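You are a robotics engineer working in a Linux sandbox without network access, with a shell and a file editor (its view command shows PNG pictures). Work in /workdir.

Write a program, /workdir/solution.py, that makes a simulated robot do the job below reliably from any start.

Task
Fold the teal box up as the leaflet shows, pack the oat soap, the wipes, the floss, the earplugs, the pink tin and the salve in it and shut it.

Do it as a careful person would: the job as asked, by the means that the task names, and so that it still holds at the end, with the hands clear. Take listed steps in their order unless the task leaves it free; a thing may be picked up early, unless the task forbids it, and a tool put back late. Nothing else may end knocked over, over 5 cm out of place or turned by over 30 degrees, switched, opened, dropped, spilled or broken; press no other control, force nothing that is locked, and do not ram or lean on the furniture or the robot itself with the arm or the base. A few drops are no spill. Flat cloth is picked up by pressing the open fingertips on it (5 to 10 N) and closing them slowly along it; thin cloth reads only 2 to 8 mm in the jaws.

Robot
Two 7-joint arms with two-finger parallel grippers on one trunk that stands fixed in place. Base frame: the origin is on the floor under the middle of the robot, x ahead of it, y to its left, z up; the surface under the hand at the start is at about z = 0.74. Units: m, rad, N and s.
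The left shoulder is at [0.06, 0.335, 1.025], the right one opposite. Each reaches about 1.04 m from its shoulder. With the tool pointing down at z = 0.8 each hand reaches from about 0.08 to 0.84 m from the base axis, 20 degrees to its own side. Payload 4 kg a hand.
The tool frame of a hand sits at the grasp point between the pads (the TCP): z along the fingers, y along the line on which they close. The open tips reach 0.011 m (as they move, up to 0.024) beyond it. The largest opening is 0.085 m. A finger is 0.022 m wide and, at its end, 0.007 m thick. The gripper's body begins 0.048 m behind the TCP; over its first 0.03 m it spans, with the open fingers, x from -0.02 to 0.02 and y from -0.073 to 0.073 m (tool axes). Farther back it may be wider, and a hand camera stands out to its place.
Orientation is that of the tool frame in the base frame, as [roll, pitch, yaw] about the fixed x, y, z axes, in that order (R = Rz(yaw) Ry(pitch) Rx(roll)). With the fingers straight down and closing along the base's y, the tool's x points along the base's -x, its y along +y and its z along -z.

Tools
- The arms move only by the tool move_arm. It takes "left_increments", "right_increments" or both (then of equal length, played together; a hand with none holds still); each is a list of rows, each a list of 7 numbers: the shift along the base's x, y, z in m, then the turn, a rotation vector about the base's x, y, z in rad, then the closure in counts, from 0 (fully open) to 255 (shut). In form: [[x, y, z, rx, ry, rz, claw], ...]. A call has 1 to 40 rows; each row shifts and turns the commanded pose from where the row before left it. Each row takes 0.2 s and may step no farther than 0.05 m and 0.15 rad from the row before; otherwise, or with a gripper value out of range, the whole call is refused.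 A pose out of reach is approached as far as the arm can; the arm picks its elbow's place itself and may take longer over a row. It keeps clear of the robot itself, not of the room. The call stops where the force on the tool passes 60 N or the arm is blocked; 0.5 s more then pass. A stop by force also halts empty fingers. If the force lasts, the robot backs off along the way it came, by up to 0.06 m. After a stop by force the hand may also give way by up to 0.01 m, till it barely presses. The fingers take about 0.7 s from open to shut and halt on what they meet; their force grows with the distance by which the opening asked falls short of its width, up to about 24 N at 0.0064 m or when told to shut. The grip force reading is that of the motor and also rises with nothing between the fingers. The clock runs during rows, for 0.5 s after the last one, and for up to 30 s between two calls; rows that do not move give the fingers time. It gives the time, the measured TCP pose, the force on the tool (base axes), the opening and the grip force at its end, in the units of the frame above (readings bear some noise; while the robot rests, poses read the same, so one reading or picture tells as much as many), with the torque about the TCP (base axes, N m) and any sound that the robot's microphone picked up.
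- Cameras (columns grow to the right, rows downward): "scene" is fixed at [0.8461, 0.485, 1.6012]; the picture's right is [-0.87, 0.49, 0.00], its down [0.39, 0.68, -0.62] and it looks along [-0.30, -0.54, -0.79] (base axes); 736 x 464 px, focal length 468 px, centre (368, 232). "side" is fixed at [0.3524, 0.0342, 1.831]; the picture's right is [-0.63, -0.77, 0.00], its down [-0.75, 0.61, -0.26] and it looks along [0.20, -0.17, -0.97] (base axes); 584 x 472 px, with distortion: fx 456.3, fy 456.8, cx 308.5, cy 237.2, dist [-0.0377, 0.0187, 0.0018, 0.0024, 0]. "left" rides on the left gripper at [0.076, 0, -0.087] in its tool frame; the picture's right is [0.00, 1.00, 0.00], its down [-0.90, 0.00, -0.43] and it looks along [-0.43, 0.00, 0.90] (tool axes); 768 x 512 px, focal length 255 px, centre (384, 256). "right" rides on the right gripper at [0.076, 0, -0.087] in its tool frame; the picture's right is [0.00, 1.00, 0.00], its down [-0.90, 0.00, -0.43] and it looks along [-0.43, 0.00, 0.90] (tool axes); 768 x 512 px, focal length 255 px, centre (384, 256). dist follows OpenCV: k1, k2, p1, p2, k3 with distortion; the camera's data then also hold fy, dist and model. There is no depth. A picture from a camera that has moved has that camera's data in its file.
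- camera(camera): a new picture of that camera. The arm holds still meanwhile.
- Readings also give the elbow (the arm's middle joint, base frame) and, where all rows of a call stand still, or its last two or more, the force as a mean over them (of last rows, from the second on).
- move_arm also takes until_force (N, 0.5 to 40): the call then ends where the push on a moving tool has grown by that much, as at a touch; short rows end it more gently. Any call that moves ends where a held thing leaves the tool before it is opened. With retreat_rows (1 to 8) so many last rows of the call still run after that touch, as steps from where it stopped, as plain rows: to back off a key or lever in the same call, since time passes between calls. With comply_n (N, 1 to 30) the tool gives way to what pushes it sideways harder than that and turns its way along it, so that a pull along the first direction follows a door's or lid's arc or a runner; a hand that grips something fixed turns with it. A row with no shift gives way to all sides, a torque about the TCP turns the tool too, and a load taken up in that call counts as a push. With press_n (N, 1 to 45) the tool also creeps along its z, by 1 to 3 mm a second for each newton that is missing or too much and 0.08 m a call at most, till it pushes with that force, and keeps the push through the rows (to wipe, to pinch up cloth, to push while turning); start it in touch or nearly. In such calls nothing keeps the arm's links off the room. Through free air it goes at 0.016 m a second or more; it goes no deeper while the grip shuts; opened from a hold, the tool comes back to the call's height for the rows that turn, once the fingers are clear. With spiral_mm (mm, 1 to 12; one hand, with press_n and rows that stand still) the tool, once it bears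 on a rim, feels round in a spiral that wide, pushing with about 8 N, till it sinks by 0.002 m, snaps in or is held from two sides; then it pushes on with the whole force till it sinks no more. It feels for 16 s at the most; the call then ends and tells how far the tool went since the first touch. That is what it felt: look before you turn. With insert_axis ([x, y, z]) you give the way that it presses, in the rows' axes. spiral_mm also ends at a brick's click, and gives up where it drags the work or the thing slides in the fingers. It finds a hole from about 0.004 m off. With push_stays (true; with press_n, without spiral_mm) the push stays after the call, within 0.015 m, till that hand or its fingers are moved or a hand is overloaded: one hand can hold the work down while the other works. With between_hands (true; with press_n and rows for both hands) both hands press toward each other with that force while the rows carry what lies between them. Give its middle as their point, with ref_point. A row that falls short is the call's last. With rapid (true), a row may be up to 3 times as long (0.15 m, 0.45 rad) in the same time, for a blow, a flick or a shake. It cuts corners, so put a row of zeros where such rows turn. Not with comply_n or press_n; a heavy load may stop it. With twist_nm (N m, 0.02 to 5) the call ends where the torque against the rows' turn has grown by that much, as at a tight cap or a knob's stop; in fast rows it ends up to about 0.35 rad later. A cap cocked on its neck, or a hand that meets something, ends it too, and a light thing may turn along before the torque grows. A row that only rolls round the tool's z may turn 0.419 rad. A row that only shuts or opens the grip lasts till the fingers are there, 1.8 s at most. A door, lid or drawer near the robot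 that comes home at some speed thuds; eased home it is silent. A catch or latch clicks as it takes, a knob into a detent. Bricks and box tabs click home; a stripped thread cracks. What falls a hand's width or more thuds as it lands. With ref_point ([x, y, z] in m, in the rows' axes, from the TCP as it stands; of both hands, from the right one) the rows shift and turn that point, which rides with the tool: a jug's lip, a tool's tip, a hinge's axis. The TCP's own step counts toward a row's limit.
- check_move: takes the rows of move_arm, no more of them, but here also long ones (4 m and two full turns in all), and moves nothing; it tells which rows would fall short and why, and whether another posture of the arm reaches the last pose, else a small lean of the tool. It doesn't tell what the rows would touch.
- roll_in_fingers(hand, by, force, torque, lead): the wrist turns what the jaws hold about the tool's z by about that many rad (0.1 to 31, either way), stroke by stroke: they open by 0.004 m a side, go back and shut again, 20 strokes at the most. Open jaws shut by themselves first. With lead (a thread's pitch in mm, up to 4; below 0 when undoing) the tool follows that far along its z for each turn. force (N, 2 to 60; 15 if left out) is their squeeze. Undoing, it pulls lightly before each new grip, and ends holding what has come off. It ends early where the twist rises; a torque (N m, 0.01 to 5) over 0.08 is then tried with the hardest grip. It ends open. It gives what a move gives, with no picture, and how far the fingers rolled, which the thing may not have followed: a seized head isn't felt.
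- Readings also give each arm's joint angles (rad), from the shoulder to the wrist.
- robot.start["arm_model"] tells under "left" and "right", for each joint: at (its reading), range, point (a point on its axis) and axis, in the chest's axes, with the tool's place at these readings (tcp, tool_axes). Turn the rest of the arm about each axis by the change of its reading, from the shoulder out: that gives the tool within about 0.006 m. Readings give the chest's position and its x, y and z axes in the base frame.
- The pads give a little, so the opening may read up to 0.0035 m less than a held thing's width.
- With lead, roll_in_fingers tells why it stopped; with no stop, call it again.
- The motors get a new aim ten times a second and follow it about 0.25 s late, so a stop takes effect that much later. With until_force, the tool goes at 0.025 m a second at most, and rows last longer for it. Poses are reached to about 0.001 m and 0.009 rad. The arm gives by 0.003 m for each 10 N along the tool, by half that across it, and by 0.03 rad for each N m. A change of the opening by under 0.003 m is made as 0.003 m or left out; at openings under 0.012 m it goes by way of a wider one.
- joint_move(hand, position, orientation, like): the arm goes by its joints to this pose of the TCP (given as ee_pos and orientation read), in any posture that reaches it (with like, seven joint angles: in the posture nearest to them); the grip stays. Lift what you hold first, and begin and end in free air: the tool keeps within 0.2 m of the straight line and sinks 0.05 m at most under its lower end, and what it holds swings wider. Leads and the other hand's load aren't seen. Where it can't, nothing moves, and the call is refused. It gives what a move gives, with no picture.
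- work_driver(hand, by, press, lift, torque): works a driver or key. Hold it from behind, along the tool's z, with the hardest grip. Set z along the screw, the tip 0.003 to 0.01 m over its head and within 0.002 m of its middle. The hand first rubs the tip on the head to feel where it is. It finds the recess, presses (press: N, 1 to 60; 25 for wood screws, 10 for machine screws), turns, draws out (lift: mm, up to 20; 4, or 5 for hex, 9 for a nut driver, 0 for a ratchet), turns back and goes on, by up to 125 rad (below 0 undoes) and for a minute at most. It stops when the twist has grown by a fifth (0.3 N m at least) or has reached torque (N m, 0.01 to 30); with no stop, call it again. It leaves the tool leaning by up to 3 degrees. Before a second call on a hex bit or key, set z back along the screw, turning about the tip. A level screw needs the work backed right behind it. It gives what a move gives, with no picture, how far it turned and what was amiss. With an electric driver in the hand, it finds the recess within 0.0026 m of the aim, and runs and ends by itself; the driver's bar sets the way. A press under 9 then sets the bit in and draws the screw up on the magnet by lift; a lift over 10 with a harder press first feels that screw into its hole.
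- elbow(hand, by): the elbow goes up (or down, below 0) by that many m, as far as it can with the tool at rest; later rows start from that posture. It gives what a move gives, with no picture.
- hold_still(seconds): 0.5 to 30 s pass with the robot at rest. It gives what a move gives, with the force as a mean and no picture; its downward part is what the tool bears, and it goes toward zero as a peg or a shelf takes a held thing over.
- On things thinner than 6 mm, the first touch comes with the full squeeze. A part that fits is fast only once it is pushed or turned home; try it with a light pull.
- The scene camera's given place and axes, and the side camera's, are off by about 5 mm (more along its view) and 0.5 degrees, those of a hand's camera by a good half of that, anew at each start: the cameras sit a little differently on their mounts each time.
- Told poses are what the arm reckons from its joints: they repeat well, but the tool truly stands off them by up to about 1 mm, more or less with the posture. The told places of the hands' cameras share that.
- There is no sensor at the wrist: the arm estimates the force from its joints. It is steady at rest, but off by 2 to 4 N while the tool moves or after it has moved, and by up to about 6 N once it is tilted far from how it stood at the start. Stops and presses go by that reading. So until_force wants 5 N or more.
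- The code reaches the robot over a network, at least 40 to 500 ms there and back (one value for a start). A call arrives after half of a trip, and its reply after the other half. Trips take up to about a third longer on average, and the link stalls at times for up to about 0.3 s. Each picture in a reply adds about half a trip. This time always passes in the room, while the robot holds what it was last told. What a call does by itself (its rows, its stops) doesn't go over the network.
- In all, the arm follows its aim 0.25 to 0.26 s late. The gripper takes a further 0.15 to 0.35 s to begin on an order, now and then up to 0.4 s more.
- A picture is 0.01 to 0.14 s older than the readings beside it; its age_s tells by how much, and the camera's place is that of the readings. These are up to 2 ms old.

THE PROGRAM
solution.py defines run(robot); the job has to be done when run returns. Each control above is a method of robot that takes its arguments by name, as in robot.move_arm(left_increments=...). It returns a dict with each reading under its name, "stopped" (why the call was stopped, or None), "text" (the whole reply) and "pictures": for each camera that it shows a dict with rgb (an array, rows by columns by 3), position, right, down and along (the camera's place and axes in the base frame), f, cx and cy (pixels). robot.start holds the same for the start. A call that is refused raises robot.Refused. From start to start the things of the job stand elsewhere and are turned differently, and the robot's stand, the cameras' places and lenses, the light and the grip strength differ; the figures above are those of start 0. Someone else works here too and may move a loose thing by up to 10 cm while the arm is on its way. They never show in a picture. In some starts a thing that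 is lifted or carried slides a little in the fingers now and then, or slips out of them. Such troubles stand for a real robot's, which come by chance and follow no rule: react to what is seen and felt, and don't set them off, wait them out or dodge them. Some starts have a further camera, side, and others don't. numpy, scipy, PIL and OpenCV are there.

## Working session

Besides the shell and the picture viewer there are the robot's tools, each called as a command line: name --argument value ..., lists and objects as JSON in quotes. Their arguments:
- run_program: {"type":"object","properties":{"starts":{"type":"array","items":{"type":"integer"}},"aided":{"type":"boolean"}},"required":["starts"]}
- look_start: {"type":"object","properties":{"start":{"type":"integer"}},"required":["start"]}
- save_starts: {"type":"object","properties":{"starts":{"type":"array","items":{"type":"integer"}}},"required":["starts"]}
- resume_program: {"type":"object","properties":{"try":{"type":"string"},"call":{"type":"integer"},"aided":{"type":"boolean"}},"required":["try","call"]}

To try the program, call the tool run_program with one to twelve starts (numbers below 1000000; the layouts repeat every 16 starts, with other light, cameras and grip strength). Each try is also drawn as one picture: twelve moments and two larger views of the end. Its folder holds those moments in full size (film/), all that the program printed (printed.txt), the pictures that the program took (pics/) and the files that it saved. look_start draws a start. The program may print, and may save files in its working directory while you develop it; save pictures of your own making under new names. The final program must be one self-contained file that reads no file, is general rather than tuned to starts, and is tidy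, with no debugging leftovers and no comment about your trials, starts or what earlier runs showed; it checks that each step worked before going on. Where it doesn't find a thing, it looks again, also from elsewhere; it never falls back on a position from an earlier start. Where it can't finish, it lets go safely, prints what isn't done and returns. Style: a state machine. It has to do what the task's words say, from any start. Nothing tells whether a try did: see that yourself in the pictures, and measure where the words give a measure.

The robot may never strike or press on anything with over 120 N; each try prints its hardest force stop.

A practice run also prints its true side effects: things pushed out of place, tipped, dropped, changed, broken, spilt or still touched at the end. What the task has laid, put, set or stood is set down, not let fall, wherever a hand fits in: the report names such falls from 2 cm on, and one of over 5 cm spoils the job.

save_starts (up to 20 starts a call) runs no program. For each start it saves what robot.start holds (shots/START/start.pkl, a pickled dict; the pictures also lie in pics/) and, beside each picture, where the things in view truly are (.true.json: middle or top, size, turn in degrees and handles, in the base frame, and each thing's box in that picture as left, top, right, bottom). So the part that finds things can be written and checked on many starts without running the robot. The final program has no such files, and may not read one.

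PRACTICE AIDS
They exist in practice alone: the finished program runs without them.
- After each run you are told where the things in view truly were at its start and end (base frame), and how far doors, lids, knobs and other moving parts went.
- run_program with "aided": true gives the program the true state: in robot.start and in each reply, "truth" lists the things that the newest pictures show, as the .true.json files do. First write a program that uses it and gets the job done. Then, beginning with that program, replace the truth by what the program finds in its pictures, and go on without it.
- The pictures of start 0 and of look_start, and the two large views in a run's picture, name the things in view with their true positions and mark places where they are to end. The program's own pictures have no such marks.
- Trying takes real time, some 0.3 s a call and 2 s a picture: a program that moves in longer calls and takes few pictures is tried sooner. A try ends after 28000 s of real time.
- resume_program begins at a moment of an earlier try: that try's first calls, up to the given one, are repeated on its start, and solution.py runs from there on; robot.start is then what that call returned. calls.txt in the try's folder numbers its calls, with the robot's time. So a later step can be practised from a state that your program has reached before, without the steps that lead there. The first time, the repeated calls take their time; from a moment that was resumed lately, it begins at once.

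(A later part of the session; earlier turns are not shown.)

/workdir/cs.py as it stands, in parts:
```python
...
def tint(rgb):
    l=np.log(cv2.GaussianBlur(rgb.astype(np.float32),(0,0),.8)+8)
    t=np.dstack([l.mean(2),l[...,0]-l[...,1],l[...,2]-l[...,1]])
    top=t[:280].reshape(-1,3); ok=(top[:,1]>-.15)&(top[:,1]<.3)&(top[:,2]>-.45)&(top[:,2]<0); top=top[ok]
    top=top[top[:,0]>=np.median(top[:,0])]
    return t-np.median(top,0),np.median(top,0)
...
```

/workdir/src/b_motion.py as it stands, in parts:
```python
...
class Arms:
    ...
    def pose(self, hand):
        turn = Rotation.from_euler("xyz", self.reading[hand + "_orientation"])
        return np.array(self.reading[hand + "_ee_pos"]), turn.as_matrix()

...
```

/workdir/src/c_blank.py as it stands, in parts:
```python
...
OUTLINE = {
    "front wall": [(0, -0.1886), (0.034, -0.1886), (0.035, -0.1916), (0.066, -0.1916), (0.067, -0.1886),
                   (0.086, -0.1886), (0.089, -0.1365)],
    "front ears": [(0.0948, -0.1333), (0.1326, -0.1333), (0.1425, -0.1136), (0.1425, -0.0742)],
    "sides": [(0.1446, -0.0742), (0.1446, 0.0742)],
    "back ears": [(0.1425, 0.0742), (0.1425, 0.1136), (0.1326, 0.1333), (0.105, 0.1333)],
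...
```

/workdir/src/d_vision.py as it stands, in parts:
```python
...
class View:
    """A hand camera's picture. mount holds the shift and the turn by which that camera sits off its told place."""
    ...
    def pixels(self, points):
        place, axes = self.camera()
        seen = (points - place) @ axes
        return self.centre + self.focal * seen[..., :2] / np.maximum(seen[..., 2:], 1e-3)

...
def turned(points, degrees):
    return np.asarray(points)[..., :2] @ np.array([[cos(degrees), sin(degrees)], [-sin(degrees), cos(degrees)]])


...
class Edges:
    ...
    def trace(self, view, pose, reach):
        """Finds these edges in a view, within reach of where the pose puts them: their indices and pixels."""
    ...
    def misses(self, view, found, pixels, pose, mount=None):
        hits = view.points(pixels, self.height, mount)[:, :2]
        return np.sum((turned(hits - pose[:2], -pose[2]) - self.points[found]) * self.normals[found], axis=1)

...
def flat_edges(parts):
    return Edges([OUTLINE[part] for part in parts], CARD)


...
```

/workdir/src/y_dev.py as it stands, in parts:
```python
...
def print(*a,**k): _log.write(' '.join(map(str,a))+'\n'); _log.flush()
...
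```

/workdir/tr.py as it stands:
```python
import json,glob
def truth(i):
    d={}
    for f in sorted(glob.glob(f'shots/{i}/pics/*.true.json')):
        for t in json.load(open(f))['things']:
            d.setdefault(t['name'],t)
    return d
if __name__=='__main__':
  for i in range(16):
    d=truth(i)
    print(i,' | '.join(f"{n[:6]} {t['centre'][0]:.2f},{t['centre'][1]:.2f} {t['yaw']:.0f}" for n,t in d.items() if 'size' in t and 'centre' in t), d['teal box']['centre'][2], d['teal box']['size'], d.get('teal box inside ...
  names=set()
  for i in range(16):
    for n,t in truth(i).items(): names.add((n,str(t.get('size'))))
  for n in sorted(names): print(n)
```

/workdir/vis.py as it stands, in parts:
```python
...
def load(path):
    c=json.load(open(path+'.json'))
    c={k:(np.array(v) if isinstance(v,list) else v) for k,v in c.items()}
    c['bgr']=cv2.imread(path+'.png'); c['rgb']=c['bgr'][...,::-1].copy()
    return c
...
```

```bash
cd /workdir && cat src/y_dev.py; cat lib.py ed.py cv.py
```

```text
import pickle,glob,os,sys,io,traceback,warnings
np.set_printoptions(precision=4,suppress=True,linewidth=200)
_log=open('log.txt','w')
def print(*a,**k): _log.write(' '.join(map(str,a))+'\n'); _log.flush()
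DEV=dict(stop=None,scene=(),hook=None,cams=('scene',),retry=True)
class Spy:
    def __init__(s,robot):
        s.robot=robot; s.start=robot.start; s.Refused=robot.Refused; s.last=robot.start; s.n=0; s.T={}; s.now={}; s.note()
    def note(s,r=None):
        r=r or s.last
        if r.get('truth'): s.now={t['name'].replace('teal box ',''):t for t in r['truth']}; s.T.update(s.now)
    def __getattr__(s,k):
        f=getattr(s.robot,k)
        def g(**kw):
            r=f(**kw); s.n+=1
            if 'clock' in r: s.last=r
            s.note(r)
            if k=='camera':
                p=r['pictures'][kw['camera']]; cv2.imwrite(f'c{s.n}.jpg',p['rgb'][...,::-1],[1,95]); pickle.dump({a:b for a,b in p.items() if a!='rgb'},open(f'c{s.n}.pkl','wb'))
            for l in r['text'].split('\n'):
                if l and not l.startswith(('left_','right_','chest','clock','left joints','right joints','taken')): print('  >>',s.n,k,l[:160])
            return r
        return g
    def ang(s):
        b=s.now.get('teal box',{})
        return f"{b.get('centre','')} {b.get('yaw','')} t{b.get('tilt','')} "+' '.join(f"{''.join(w[0] for w in n.split())}={v['now']:.0f}" for n,v in sorted(s.now.items()) if 'now' in v and abs(v['now'])>1)
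class Pk(pickle.Pickler):
    def persistent_id(s,o):
        if isinstance(o,Spy): return 'robot'
        if isinstance(o,type) and globals().get(o.__name__) is o and o.__module__==Job.__module__: return 'class:'+o.__name__
        if isinstance(o,Thing): return 'thing:'+o.name
def unpk(data,robot):
    class U(pickle.Unpickler):
        def persistent_load(s,p):
            if p=='robot': return robot
            if p.startswith('class:'): return globals()[p[6:]]
            return next(t for t in THINGS if t.name==p[6:])
    return U(io.BytesIO(data)).load()
def key(r): return (r['clock'],*r['left_ee_pos'],*r['right_ee_pos'])
_st=open('states.pkl','wb')
class Stop(BaseException): pass
def step(self,state):
    R=self.robot; print('==',state.__name__,'call',R.n,'t',round(R.last['clock']),R.ang())
    if state.__name__==DEV['stop']: raise Stop
    b=io.BytesIO(); keep=self.arms.reading; self.arms.reading={k:v for k,v in keep.items() if k!='pictures'}; Pk(b).dump(self); self.arms.reading=keep
    pickle.dump((key(R.last),R.n,state.__name__,b.getvalue()),_st); _st.flush()
    try: return state()
    except Trouble as t:
        if DEV['retry']: raise
        print('TROUBLE',t); raise Stop
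Job.step=step
_go=Arms.go
def go(self,frame,paths,**o):
    f=sys._getframe(1)
    while f.f_code.co_name in('go','move'): f=f.f_back
    try: _go(self,frame,paths,**o)
    finally:
        nm=f.f_code.co_name
        if nm in DEV['scene']:
            for c in DEV['cams']: self.robot.camera(camera=c)
        if nm not in('stand_by','overview','calibrate','travel'):
            print(' ',self.robot.n,f'{nm}:{f.f_lineno-f.f_code.co_firstlineno}',*[f"{h[0]} e{(self.lag(h)@frame.axes*1000).round().astype(int)} F{(self.force(h)@frame.axes).round().astype(int)} g{self.opening(h)*1000:.0f}" for h in paths],self.robot.ang())
Arms.go=go
_fit=Edges.fit
def fit(self,views,pose,mounts=()):
    p,q=_fit(self,views,pose,mounts); b=SPY.now.get('teal box'); e=''
    if b: e=f"err {(turned(p[:2]-b['centre'][:2],-p[2])*1000).round(1)} {(p[2]-b['yaw']+180)%360-180:.1f}"
    print('  # fit',len(views),'z' if self.height>.76 else '',p,round(q,2),e,*[(m*1000).round(1) for m in mounts]); return p,q
Edges.fit=fit
_cov=Box.covered
def cov(self,view,x,y,half=.004):
    p=self.frame.to_base(grid((x,y),half,.002,CARD)); t=view.sample(view.teal,p)
    print('  # covered',x,y,round(float(np.nansum(t)/t.size),2),'nan' if np.isnan(t).any() else ''); return _cov(self,view,x,y,half)
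Box.covered=cov
_view=Arms.view
def view(self,hand):
    v=_view(self,hand); v.n=self.robot.n; return v
Arms.view=view
_sight=sight_thing
def sight_thing(view,thing,near,span,**k):
    r=_sight(view,thing,near,span,**k); t=SPY.T.get(thing.name)
    if np.max(span)<.33 and (r or 'floor' not in k): print('  # see',thing.name,r and f'{r.place} {r.yaw} {r.size[2]} sc {r.score:.2f}',t and r and f"err {((r.place-t['centre'])*1000).round()} tilt {t['tilt']}")
    return r
def run(robot):
    global SPY
    SPY=R=Spy(robot); job=None; state=None
    if R.start['clock']>0:
        best=9e9
        for f in sorted(glob.glob('/workdir/runs/*/states.pkl'),key=os.path.getmtime)[-60:]:
            with open(f,'rb') as h:
                try:
                    while True:
                        rec=pickle.load(h)
                        if len(rec)!=4: break
                        d=np.abs(np.subtract(rec[0],key(R.start)))@[.01,1,1,1,1,1,1]
                        if d<=best+1e-6: best=d; got=rec; src=f
                except (EOFError,pickle.UnpicklingError): pass
        job=unpk(got[3],R); R.n=got[1]; state=getattr(job,got[2]); job.arms.reading=R.start; print('resumed',src,got[1],got[2],best)
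    job=job or Job(R)
    try:
        if DEV['hook']: state=DEV['hook'](job,state)
        job.run(state)
    except Stop: pass
    except Exception: print(traceback.format_exc())
    R.camera(camera='scene'); print('END',R.n,round(R.last['clock']),R.ang())
    b=R.now.get('teal box')
    if b:
        for t in THINGS:
            if t.name in R.T: print('  ',t.name,(turned(np.subtract(R.T[t.name]['centre'],b['centre']),-b['yaw'])*1000).round(),R.T[t.name]['centre'][2],R.T[t.name]['tilt'],end=';') 
import glob,json,cv2,numpy as np
exec(''.join(open(f).read() for f in sorted(glob.glob('/workdir/src/[a-e]_*.py'))))
from tr import truth
np.set_printoptions(precision=4,suppress=True,linewidth=200)
def pic(f):
    c=json.load(open(f[:-4]+'.json')); c['rgb']=cv2.imread(f)[...,::-1].copy(); return c
def views(run,mounts):
    out=[]
    for f in sorted(glob.glob(run+'/pics/*t.png'),key=lambda f:int(f.split('/')[-1].split('_')[0])):
        h=f.split('_')[-1][:-4]; p=pic(f); v=View(p,mounts[h]); v.hand=h; v.file=f; v.bgr=p['rgb'][...,::-1].copy(); out.append(v)
    return out
def true_pose(T):
    """box pose from all listed pivots (flat blank)"""
    b=T['teal box']; L={'front wall':(0,-.1032),'wall top':(0,-.1330),'inner wall':(0,-.1630),'back wall':(0,.1031),'lid':(0,.2011),'lid flap':(0,.2949),'right side':(.118,0),'left side':(-.118,0)}
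    P=[(0,0)];Q=[b['centre'][:2]]
    for n,p in L.items():
        if 'teal box '+n in T: P.append(p);Q.append(T['teal box '+n]['centre'][:2])
    P=np.array(P);Q=np.array(Q)
    return least_squares(lambda v:(v[:2]+turned(P,v[2])-Q).ravel(),[*b['centre'][:2],b['yaw']%360]).x
def sub(f,a,b,n=1):
    import glob; f=glob.glob(f'/workdir/src/{f}_*.py')[0]
    s=open(f).read(); assert s.count(a)>=1,(f,a); open(f,'w').write(s.replace(a,b) if n==0 else s.replace(a,b,n))
def between(f,a,b,new):
    import glob; f=glob.glob(f'/workdir/src/{f}_*.py')[0]
    s=open(f).read(); i=s.index(a); j=s.index(b,i) if b else len(s); open(f,'w').write(s[:i]+new+s[j:])
import cv2,glob,numpy as np,sys
# cv.py RUN calls(comma) [x0 x1 y0 y1] [ncols] [idx]: montage of dev pictures c<call>.jpg -> v/a.png
a=sys.argv; run=sorted(glob.glob(f'runs/{int(a[1]):03d}_*'))[int(a[8]) if len(a)>8 else 0]
al=sorted(int(f.split('/c')[-1][:-4]) for f in glob.glob(run+'/c*.jpg'))
ns=eval(f'al[{a[2]}]') if ':' in a[2] else [min(al,key=lambda n:abs(n-int(k))) for k in a[2].split(',')]
x0,x1,y0,y1=map(int,a[3:7]) if len(a)>6 else (0,768,0,512); nc=int(a[7]) if len(a)>7 else min(len(ns),3)
k=min(1400/nc/(x1-x0),3); w,h=int((x1-x0)*k),int((y1-y0)*k); ims=[]
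for n in ns:
    im=cv2.resize(cv2.imread(f'{run}/c{n}.jpg')[y0:y1,x0:x1],None,fx=k,fy=k,interpolation=cv2.INTER_CUBIC if k>1 else cv2.INTER_AREA)[:h,:w]
    o=np.zeros((h,w,3),np.uint8); o[:im.shape[0],:im.shape[1]]=im; cv2.putText(o,str(n),(4,16),0,.6,(0,0,255),2); ims.append(o)
while len(ims)%nc: ims.append(ims[0]*0)
cv2.imwrite('v/a.png',np.vstack([np.hstack(ims[i:i+nc]) for i in range(0,len(ims),nc)])); print(ns)
```

```bash
cd /workdir && python3 - <<'E'
s=open('src/y_dev.py').read()
s=s.replace("'right joints','taken'))","'right joints','taken','stops so far'))")
open('src/y_dev.py','w').write(s)
s=open('ll').read()
s=s.replace("$d/log.txt | cut","$d/log.txt | grep -v 'stops so far' | cut")
open('ll','w').write(s)
E
./sm 046
```

```text
#### runs/046_start0
  shut@331 The box is folded, packed and shut.
   END 352 671 (52,085) 179 bw=88 fw=90 iw=88 lfe=90 l=93 lf=86 rbe=90 rfe=90 wt=92
#### runs/046_start1
  place_blank@32 ! the box has moved
  place_blank@41 ! the box has moved
  place_blank@50 ! the box has moved
  place_blank@59 ! the box has moved
  place_blank@59 Not done: slide the blank to where it is folded, and what comes after that.
   END 69 108 (478,-006) 22 
#### runs/046_start12
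  front_wall@136  >> 168 stopped in row 3 (right hand): the held thing left the tool; the commanded pose is now the measured one
  front_wall@136 ! a hand did not get where it was sent: stopped in row 3 (right hand): the held thing left the tool; the commanded pose is now the measured one
  front_wall@172  >> 173 heard: thud
  front_wall@172  >> 197 stopped in row 3 (left hand): the force on the tool passed its limit at 65 N (the readings are from after the stop); the commanded pose is now
  front_wall@172 ! a hand did not get where it was sent: stopped in row 3 (left hand): the force on the tool passed its limit at 65 N (the readings are from afte
  front_wall@201 ! the box has moved
  front_wall@211 ! the box has moved
  front_wall@211 Not done: raise the front wall, roll it over the ears and lock its tabs, and what comes after that.
   END 222 439 (583,095) -171 iw=45 lbe=89 lfe=88 ls=78 rbe=46 rfe=87 rs=74 wt=24
#### runs/046_start14
  place_blank@32 ! the box does not show clearly
  place_blank@45 ! the box does not show clearly
  place_blank@58 ! the box does not show clearly
  place_blank@71 ! the box does not show clearly
  place_blank@71 Not done: slide the blank to where it is folded, and what comes after that.
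   END 85 98 (466,-009) -150 
#### runs/046_start2
  place_blank@75  >> 85 stopped in row 1 (right hand): the force on the tool passed its limit at 60 N (the readings are from after the stop); the commanded pose is now
  place_blank@75 ! a hand did not get where it was sent: stopped in row 1 (right hand): the force on the tool passed its limit at 60 N (the readings are from after the
  shut@354 The box is folded, packed and shut.
   END 375 734 (525,084) 178 bw=88 fw=90 iw=90 lfe=90 l=93 lf=86 rbe=90 rfe=90 rlw=89 wt=89
#### runs/046_start8
  shut@335 The box is folded, packed and shut.
   END 356 724 (519,085) 177 bw=88 fw=90 iw=90 lfe=90 lf=86 rbe=90 rfe=90 wt=90
```

```bash
cd /workdir && ./ll 046 > /tmp/l46; awk '/046_start1$/,/046_start12/' /tmp/l46 | head -60; echo; awk '/046_start14$/,/046_start2/' /tmp/l46 | head -50
```

```text
#### runs/046_start1
== get_ready call 0 t 0 (478,-006) 22 
== survey call 2 t 18 (478,-006) 22 
 # fit 4 [0.4791 -0.0012 21.8565] 1.0 err [2.9 4.1] -0.1
== make_room call 8 t 21 (478,-006) 22 
 # see pink tin [0.573 -0.271 0.749] 0 0.018 sc 1.50 err [1. 4. 0.] tilt 0
 12 pick:8 r e[0 0 0] F[-1 1 1] g85 (478,-006) 22 
 # see pink tin [0.572 -0.271 0.749] 0 0.018 sc 1.38 err [0. 4. 0.] tilt 0
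 14 pick:14 r e[0 0 0] F[-2 1 0] g66 (478,-006) 22 
 15 pick:15 r e[0 0 0] F[-1 1 -1] g66 (478,-006) 22 
 16 pick:16 r e[0 0 0] F[-1 0 -1] g42 (478,-006) 22 
 17 carry:3 r e[0 0 0] F[0 1 -1] g42 (478,-006) 22 
 19 set_down:8 r e[0 0 0] F[-1 0 1] g50 (478,-006) 22 
 20 set_down:10 r e[0 0 1] F[1 2 0] g50 (478,-006) 22 
== make_room call 20 t 48 (478,-006) 22 
 # see salve [0.381 -0.27 0.749] 0 0.018 sc 1.50 err [1. 4. 0.] tilt 0
 24 pick:8 r e[0 0 0] F[0 -1 -2] g85 (478,-006) 22 
 # see salve [0.382 -0.271 0.749] 0 0.018 sc 1.36 err [2. 3. 0.] tilt 0
 26 pick:14 r e[0 0 0] F[-1 1 -1] g58 (478,-006) 22 
 27 pick:15 r e[0 0 0] F[-1 2 -2] g58 (478,-006) 22 
 28 pick:16 r e[0 0 0] F[-1 2 -3] g34 (478,-006) 22 
 29 carry:3 r e[0 0 0] F[-1 1 -2] g34 (478,-006) 22 
 31 set_down:8 r e[0 0 -1] F[0 0 -1] g42 (478,-006) 22 
 32 set_down:10 r e[0 0 0] F[-1 0 0] g41 (478,-006) 22 
== make_room call 32 t 66 (478,-006) 22 
== place_blank call 32 t 66 (478,-006) 22 
 # fit 2 [0.4779 -0.0009 21.9287] 0.67 err [1.8 4.7] -0.1
 36 slide:5 r e[0 0 0] F[-1 1 0] g0 (478,-006) 22 
 # fit 1 [0.4787 -0.0074 22.2927] 0.59 err [0.1 -1.5] 0.3
While about to slide the blank to where it is folded: the box has moved
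== place_blank call 41 t 77 (478,-006) 22 
 # fit 2 [0.4776 -0.0008 21.9263] 0.67 err [1.6 4.9] -0.1
 45 slide:5 r e[0 1 0] F[-1 0 -1] g0 (478,-006) 22 
 # fit 1 [0.4783 -0.0075 22.2973] 0.58 err [-0.3 -1.5] 0.3
While about to slide the blank to where it is folded: the box has moved
== place_blank call 50 t 87 (478,-006) 22 
 # fit 2 [0.4778 -0.0008 21.9815] 0.66 err [1.8 4.9] -0.0
 54 slide:5 r e[-1 0 0] F[0 1 0] g0 (478,-006) 22 
 # fit 1 [0.4782 -0.0074 22.2229] 0.58 err [-0.3 -1.4] 0.2
While about to slide the blank to where it is folded: the box has moved
== place_blank call 59 t 98 (478,-006) 22 
 # fit 2 [0.4774 -0.0008 21.9343] 0.67 err [1.4 5.1] -0.1
 63 slide:5 r e[0 0 0] F[0 -1 0] g0 (478,-006) 22 
 # fit 1 [0.4785 -0.007 22.2798] 0.58 err [0.1 -1.1] 0.3
While about to slide the blank to where it is folded: the box has moved
Not done: slide the blank to where it is folded, and what comes after that.
END 69 108 (478,-006) 22 
 oat soap [12. 436.] 0.75 0
 wipes [219. 416.] 0.749 0
 floss [148. 325.] 0.748 0
 earplugs [-101. -382.] 0.75 0
 pink tin [-4. -344.] 0.749 0
 salve [-212. -205.] 0.749 0
#### runs/046_start12

#### runs/046_start14
== get_ready call 0 t 0 (466,-009) -150 
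== survey call 2 t 17 (466,-009) -150 
 # fit 4 [0.4642 -0.0139 210.8275] 0.75 err [4. 3.3] 0.8
== make_room call 8 t 20 (466,-009) -150 
 # see wipes [0.463 0.305 0.749] 18 0.018 sc 1.45 err [-2. -3. 0.] tilt 0
 12 pick:8 l e[0 0 1] F[-1 -1 0] g85 (466,-009) -150 
 # see wipes [0.461 0.304 0.749] 18 0.018 sc 1.34 err [-4. -4. 0.] tilt 0
 14 pick:14 l e[0 -1 0] F[-3 1 1] g62 (466,-009) -150 
 15 pick:15 l e[0 0 0] F[-2 0 2] g62 (466,-009) -150 
 16 pick:16 l e[0 0 1] F[-1 -2 0] g37 (466,-009) -150 
 17 carry:3 l e[0 0 0] F[-2 2 0] g37 (466,-009) -150 
 19 set_down:8 l e[0 0 0] F[-1 1 1] g45 (466,-009) -150 
 20 set_down:10 l e[-1 0 1] F[-1 0 0] g45 (466,-009) -150 
== make_room call 20 t 44 (466,-009) -150 
 # see floss [0.61 0.167 0.7485] 117 0.017 sc 1.46 err [-1. -3. 1.] tilt 0
 24 pick:8 l e[0 0 1] F[-1 0 1] g85 (466,-009) -150 
 # see floss [0.614 0.166 0.7485] 114 0.017 sc 1.34 err [3. -4. 1.] tilt 0
 26 pick:14 l e[0 0 1] F[1 1 1] g58 (466,-009) -150 
 27 pick:15 l e[0 0 0] F[0 1 1] g58 (466,-009) -150 
 28 pick:16 l e[0 -1 0] F[1 1 0] g34 (466,-009) -150 
 29 carry:3 l e[0 0 0] F[0 2 0] g34 (466,-009) -150 
 31 set_down:8 l e[0 -1 0] F[-1 0 1] g42 (466,-009) -150 
 32 set_down:10 l e[1 -1 1] F[-1 0 0] g42 (466,-009) -150 
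== make_room call 32 t 65 (466,-009) -150 
== place_blank call 32 t 65 (466,-009) -150 
 # fit 2 [0.4665 -0.0128 210.4708] 0.44 err [1.5 3.5] 0.5
 # fit 2 [0.4665 -0.0128 210.4708] 0.44 err [1.5 3.5] 0.5
 # fit 2 [0.4667 -0.0121 210.369] 0.54 err [0.9 3.] 0.4
 # fit 2 [0.4667 -0.0121 210.369] 0.54 err [0.9 3.] 0.4
 # fit 2 [0.4668 -0.0125 210.3214] 0.48 err [1.1 3.4] 0.3
 # fit 2 [0.4668 -0.0125 210.3214] 0.48 err [1.1 3.4] 0.3
While about to slide the blank to where it is folded: the box does not show clearly
== place_blank call 45 t 76 (466,-009) -150 
 # fit 2 [0.4666 -0.0126 210.4461] 0.47 err [1.4 3.4] 0.4
 # fit 2 [0.4666 -0.0126 210.4461] 0.47 err [1.4 3.4] 0.4
 # fit 2 [0.4666 -0.0126 210.4512] 0.47 err [1.3 3.4] 0.5
 # fit 2 [0.4666 -0.0126 210.4512] 0.47 err [1.3 3.4] 0.5
 # fit 2 [0.4667 -0.0126 210.4226] 0.48 err [1.2 3.5] 0.4
 # fit 2 [0.4667 -0.0126 210.4226] 0.48 err [1.2 3.5] 0.4
While about to slide the blank to where it is folded: the box does not show clearly
== place_blank call 58 t 83 (466,-009) -150 
 # fit 2 [0.4669 -0.0126 210.3853] 0.46 err [1.1 3.5] 0.4
 # fit 2 [0.4669 -0.0126 210.3853] 0.46 err [1.1 3.5] 0.4
 # fit 2 [0.4669 -0.0123 210.3837] 0.48 err [0.9 3.3] 0.4
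 # fit 2 [0.4669 -0.0123 210.3837] 0.48 err [0.9 3.3] 0.4
 # fit 2 [0.4669 -0.0124 210.3999] 0.47 err [1. 3.3] 0.4
 # fit 2 [0.4669 -0.0124 210.3999] 0.47 err [1. 3.3] 0.4
While about to slide the blank to where it is folded: the box does not show clearly
== place_blank call 71 t 91 (466,-009) -150 
```

```bash
cd /workdir && ls runs/046_start14 | head -40 | tr '\n' ' '; python3 cv.py 46 4,5,34,35 0 768 0 512 2 3; python3 -c "
import glob;print(sorted(glob.glob('runs/046_*')))"
```

```text
c11.jpg c11.pkl c13.jpg c13.pkl c23.jpg c23.pkl c25.jpg c25.pkl c34.jpg c34.pkl c35.jpg c35.pkl c37.jpg c37.pkl c38.jpg c38.pkl c4.jpg c4.pkl c40.jpg c40.pkl c41.jpg c41.pkl c47.jpg c47.pkl c48.jpg c48.pkl c5.jpg c5.pkl c50.jpg c50.pkl c51.jpg c51.pkl c53.jpg c53.pkl c54.jpg c54.pkl c60.jpg c60.pkl c61.jpg c61.pkl [4, 5, 34, 35]
['runs/046_start0', 'runs/046_start1', 'runs/046_start12', 'runs/046_start14', 'runs/046_start2', 'runs/046_start8']
```

View /workdir/v/a.png

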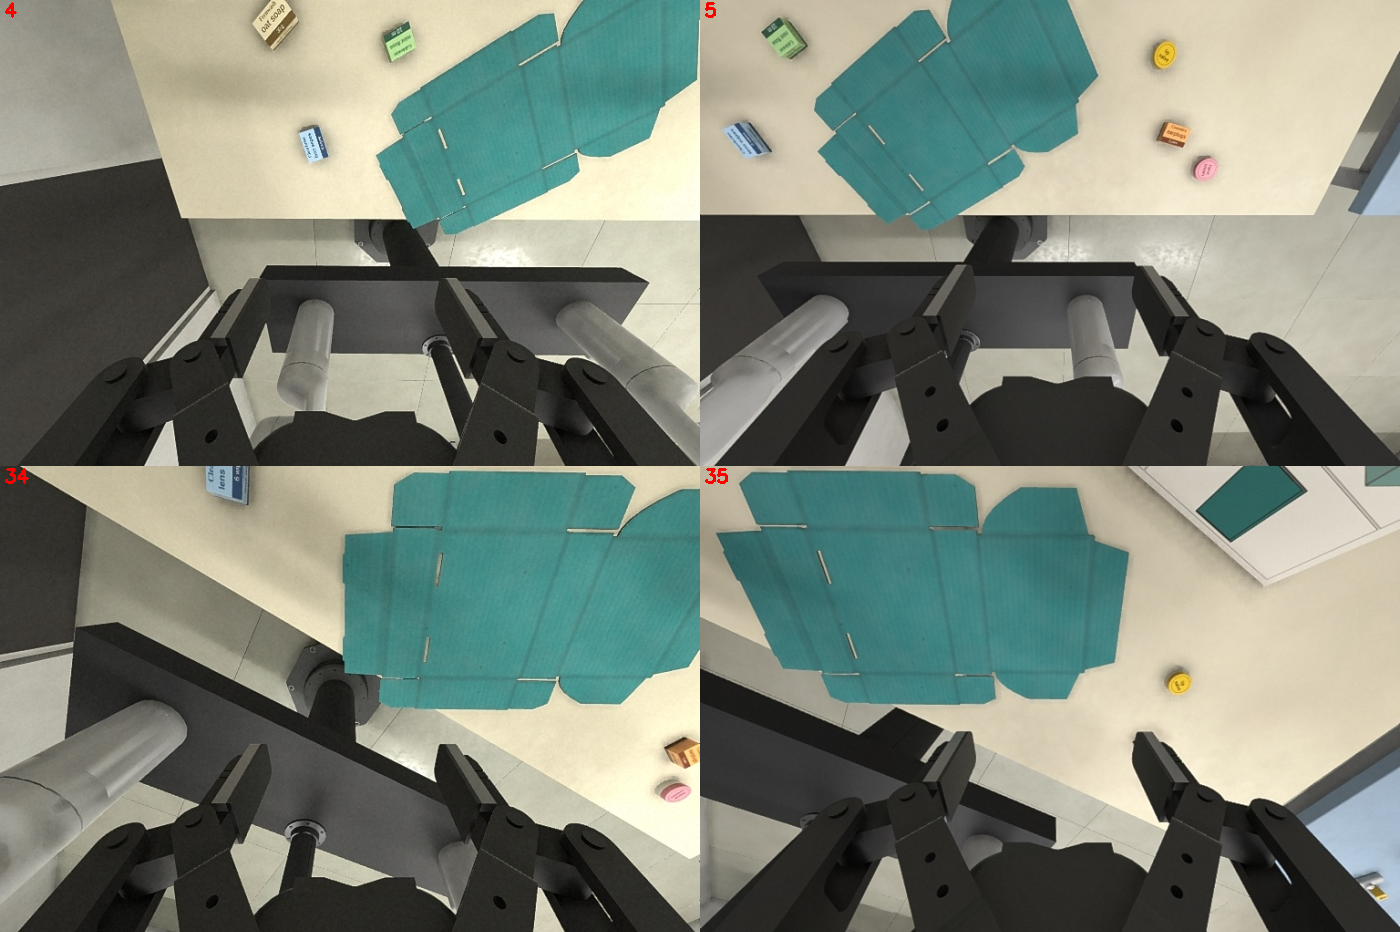

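```bash
cd /workdir && cat >> lib.py <<'E'
import pickle
def cview(run,n,mount=None):
    d=sorted(glob.glob(f'/workdir/runs/{run}'))[0]; p=pickle.load(open(f'{d}/c{n}.pkl','rb')); p['rgb']=cv2.imread(f'{d}/c{n}.jpg')[...,::-1].copy()
    v=View(p,np.zeros(6) if mount is None else mount); v.bgr=p['rgb'][...,::-1].copy(); return v
E
cat > t4.py <<'E'
from lib import *
vs=[cview('046_start14',n) for n in (34,35)]
e=flat_edges(OUTLINE); pose=np.array([0.4665,-0.0128,210.47])
ims=[]
for v in vs:
    im=v.bgr.copy(); im[v.teal>0]//=2
    P=v.pixels(np.column_stack([pose[:2]+turned(e.points,pose[2]),np.full(len(e.points),e.height)]))
    f,px=e.trace(v,pose,.005); m=e.misses(v,f,px,pose)
    for p in P: cv2.circle(im,tuple(np.int32(p)),1,(0,0,255),-1)
    for p,k in zip(px,m): cv2.circle(im,tuple(np.int32(p)),2,(0,255,0) if abs(k)<.0025 else (255,0,0),-1)
    print(len(f),len(P),np.round(m*1000)[::6]); ims.append(im[:330])
    print(np.median(v.tint[v.greenness>30],axis=0))
cv2.imwrite('v/a.png',np.vstack(ims))
E
python3 t4.py
```

```text
170 270 [-1. -1.  0.  2.  1.  1.  3.  3.  2.  3.  2.  4.  3.  5.  3.  1.  3.  5.  6.  5. -1. -0. -1.  0. -0.  0.  4. -3.  0.]
[-0.5062 -0.6699  0.1161]
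185 270 [-5. -5. -3. -5. -5. -4. -5. -5. -5. -3. -1. -3. -5. -2. -3. -4. -4. -5. -5.  2. -5. -1.  0.  0.  0. -0. -1. -1. -0. -2. -3.]
[-0.6979 -0.6736  0.1176]
```

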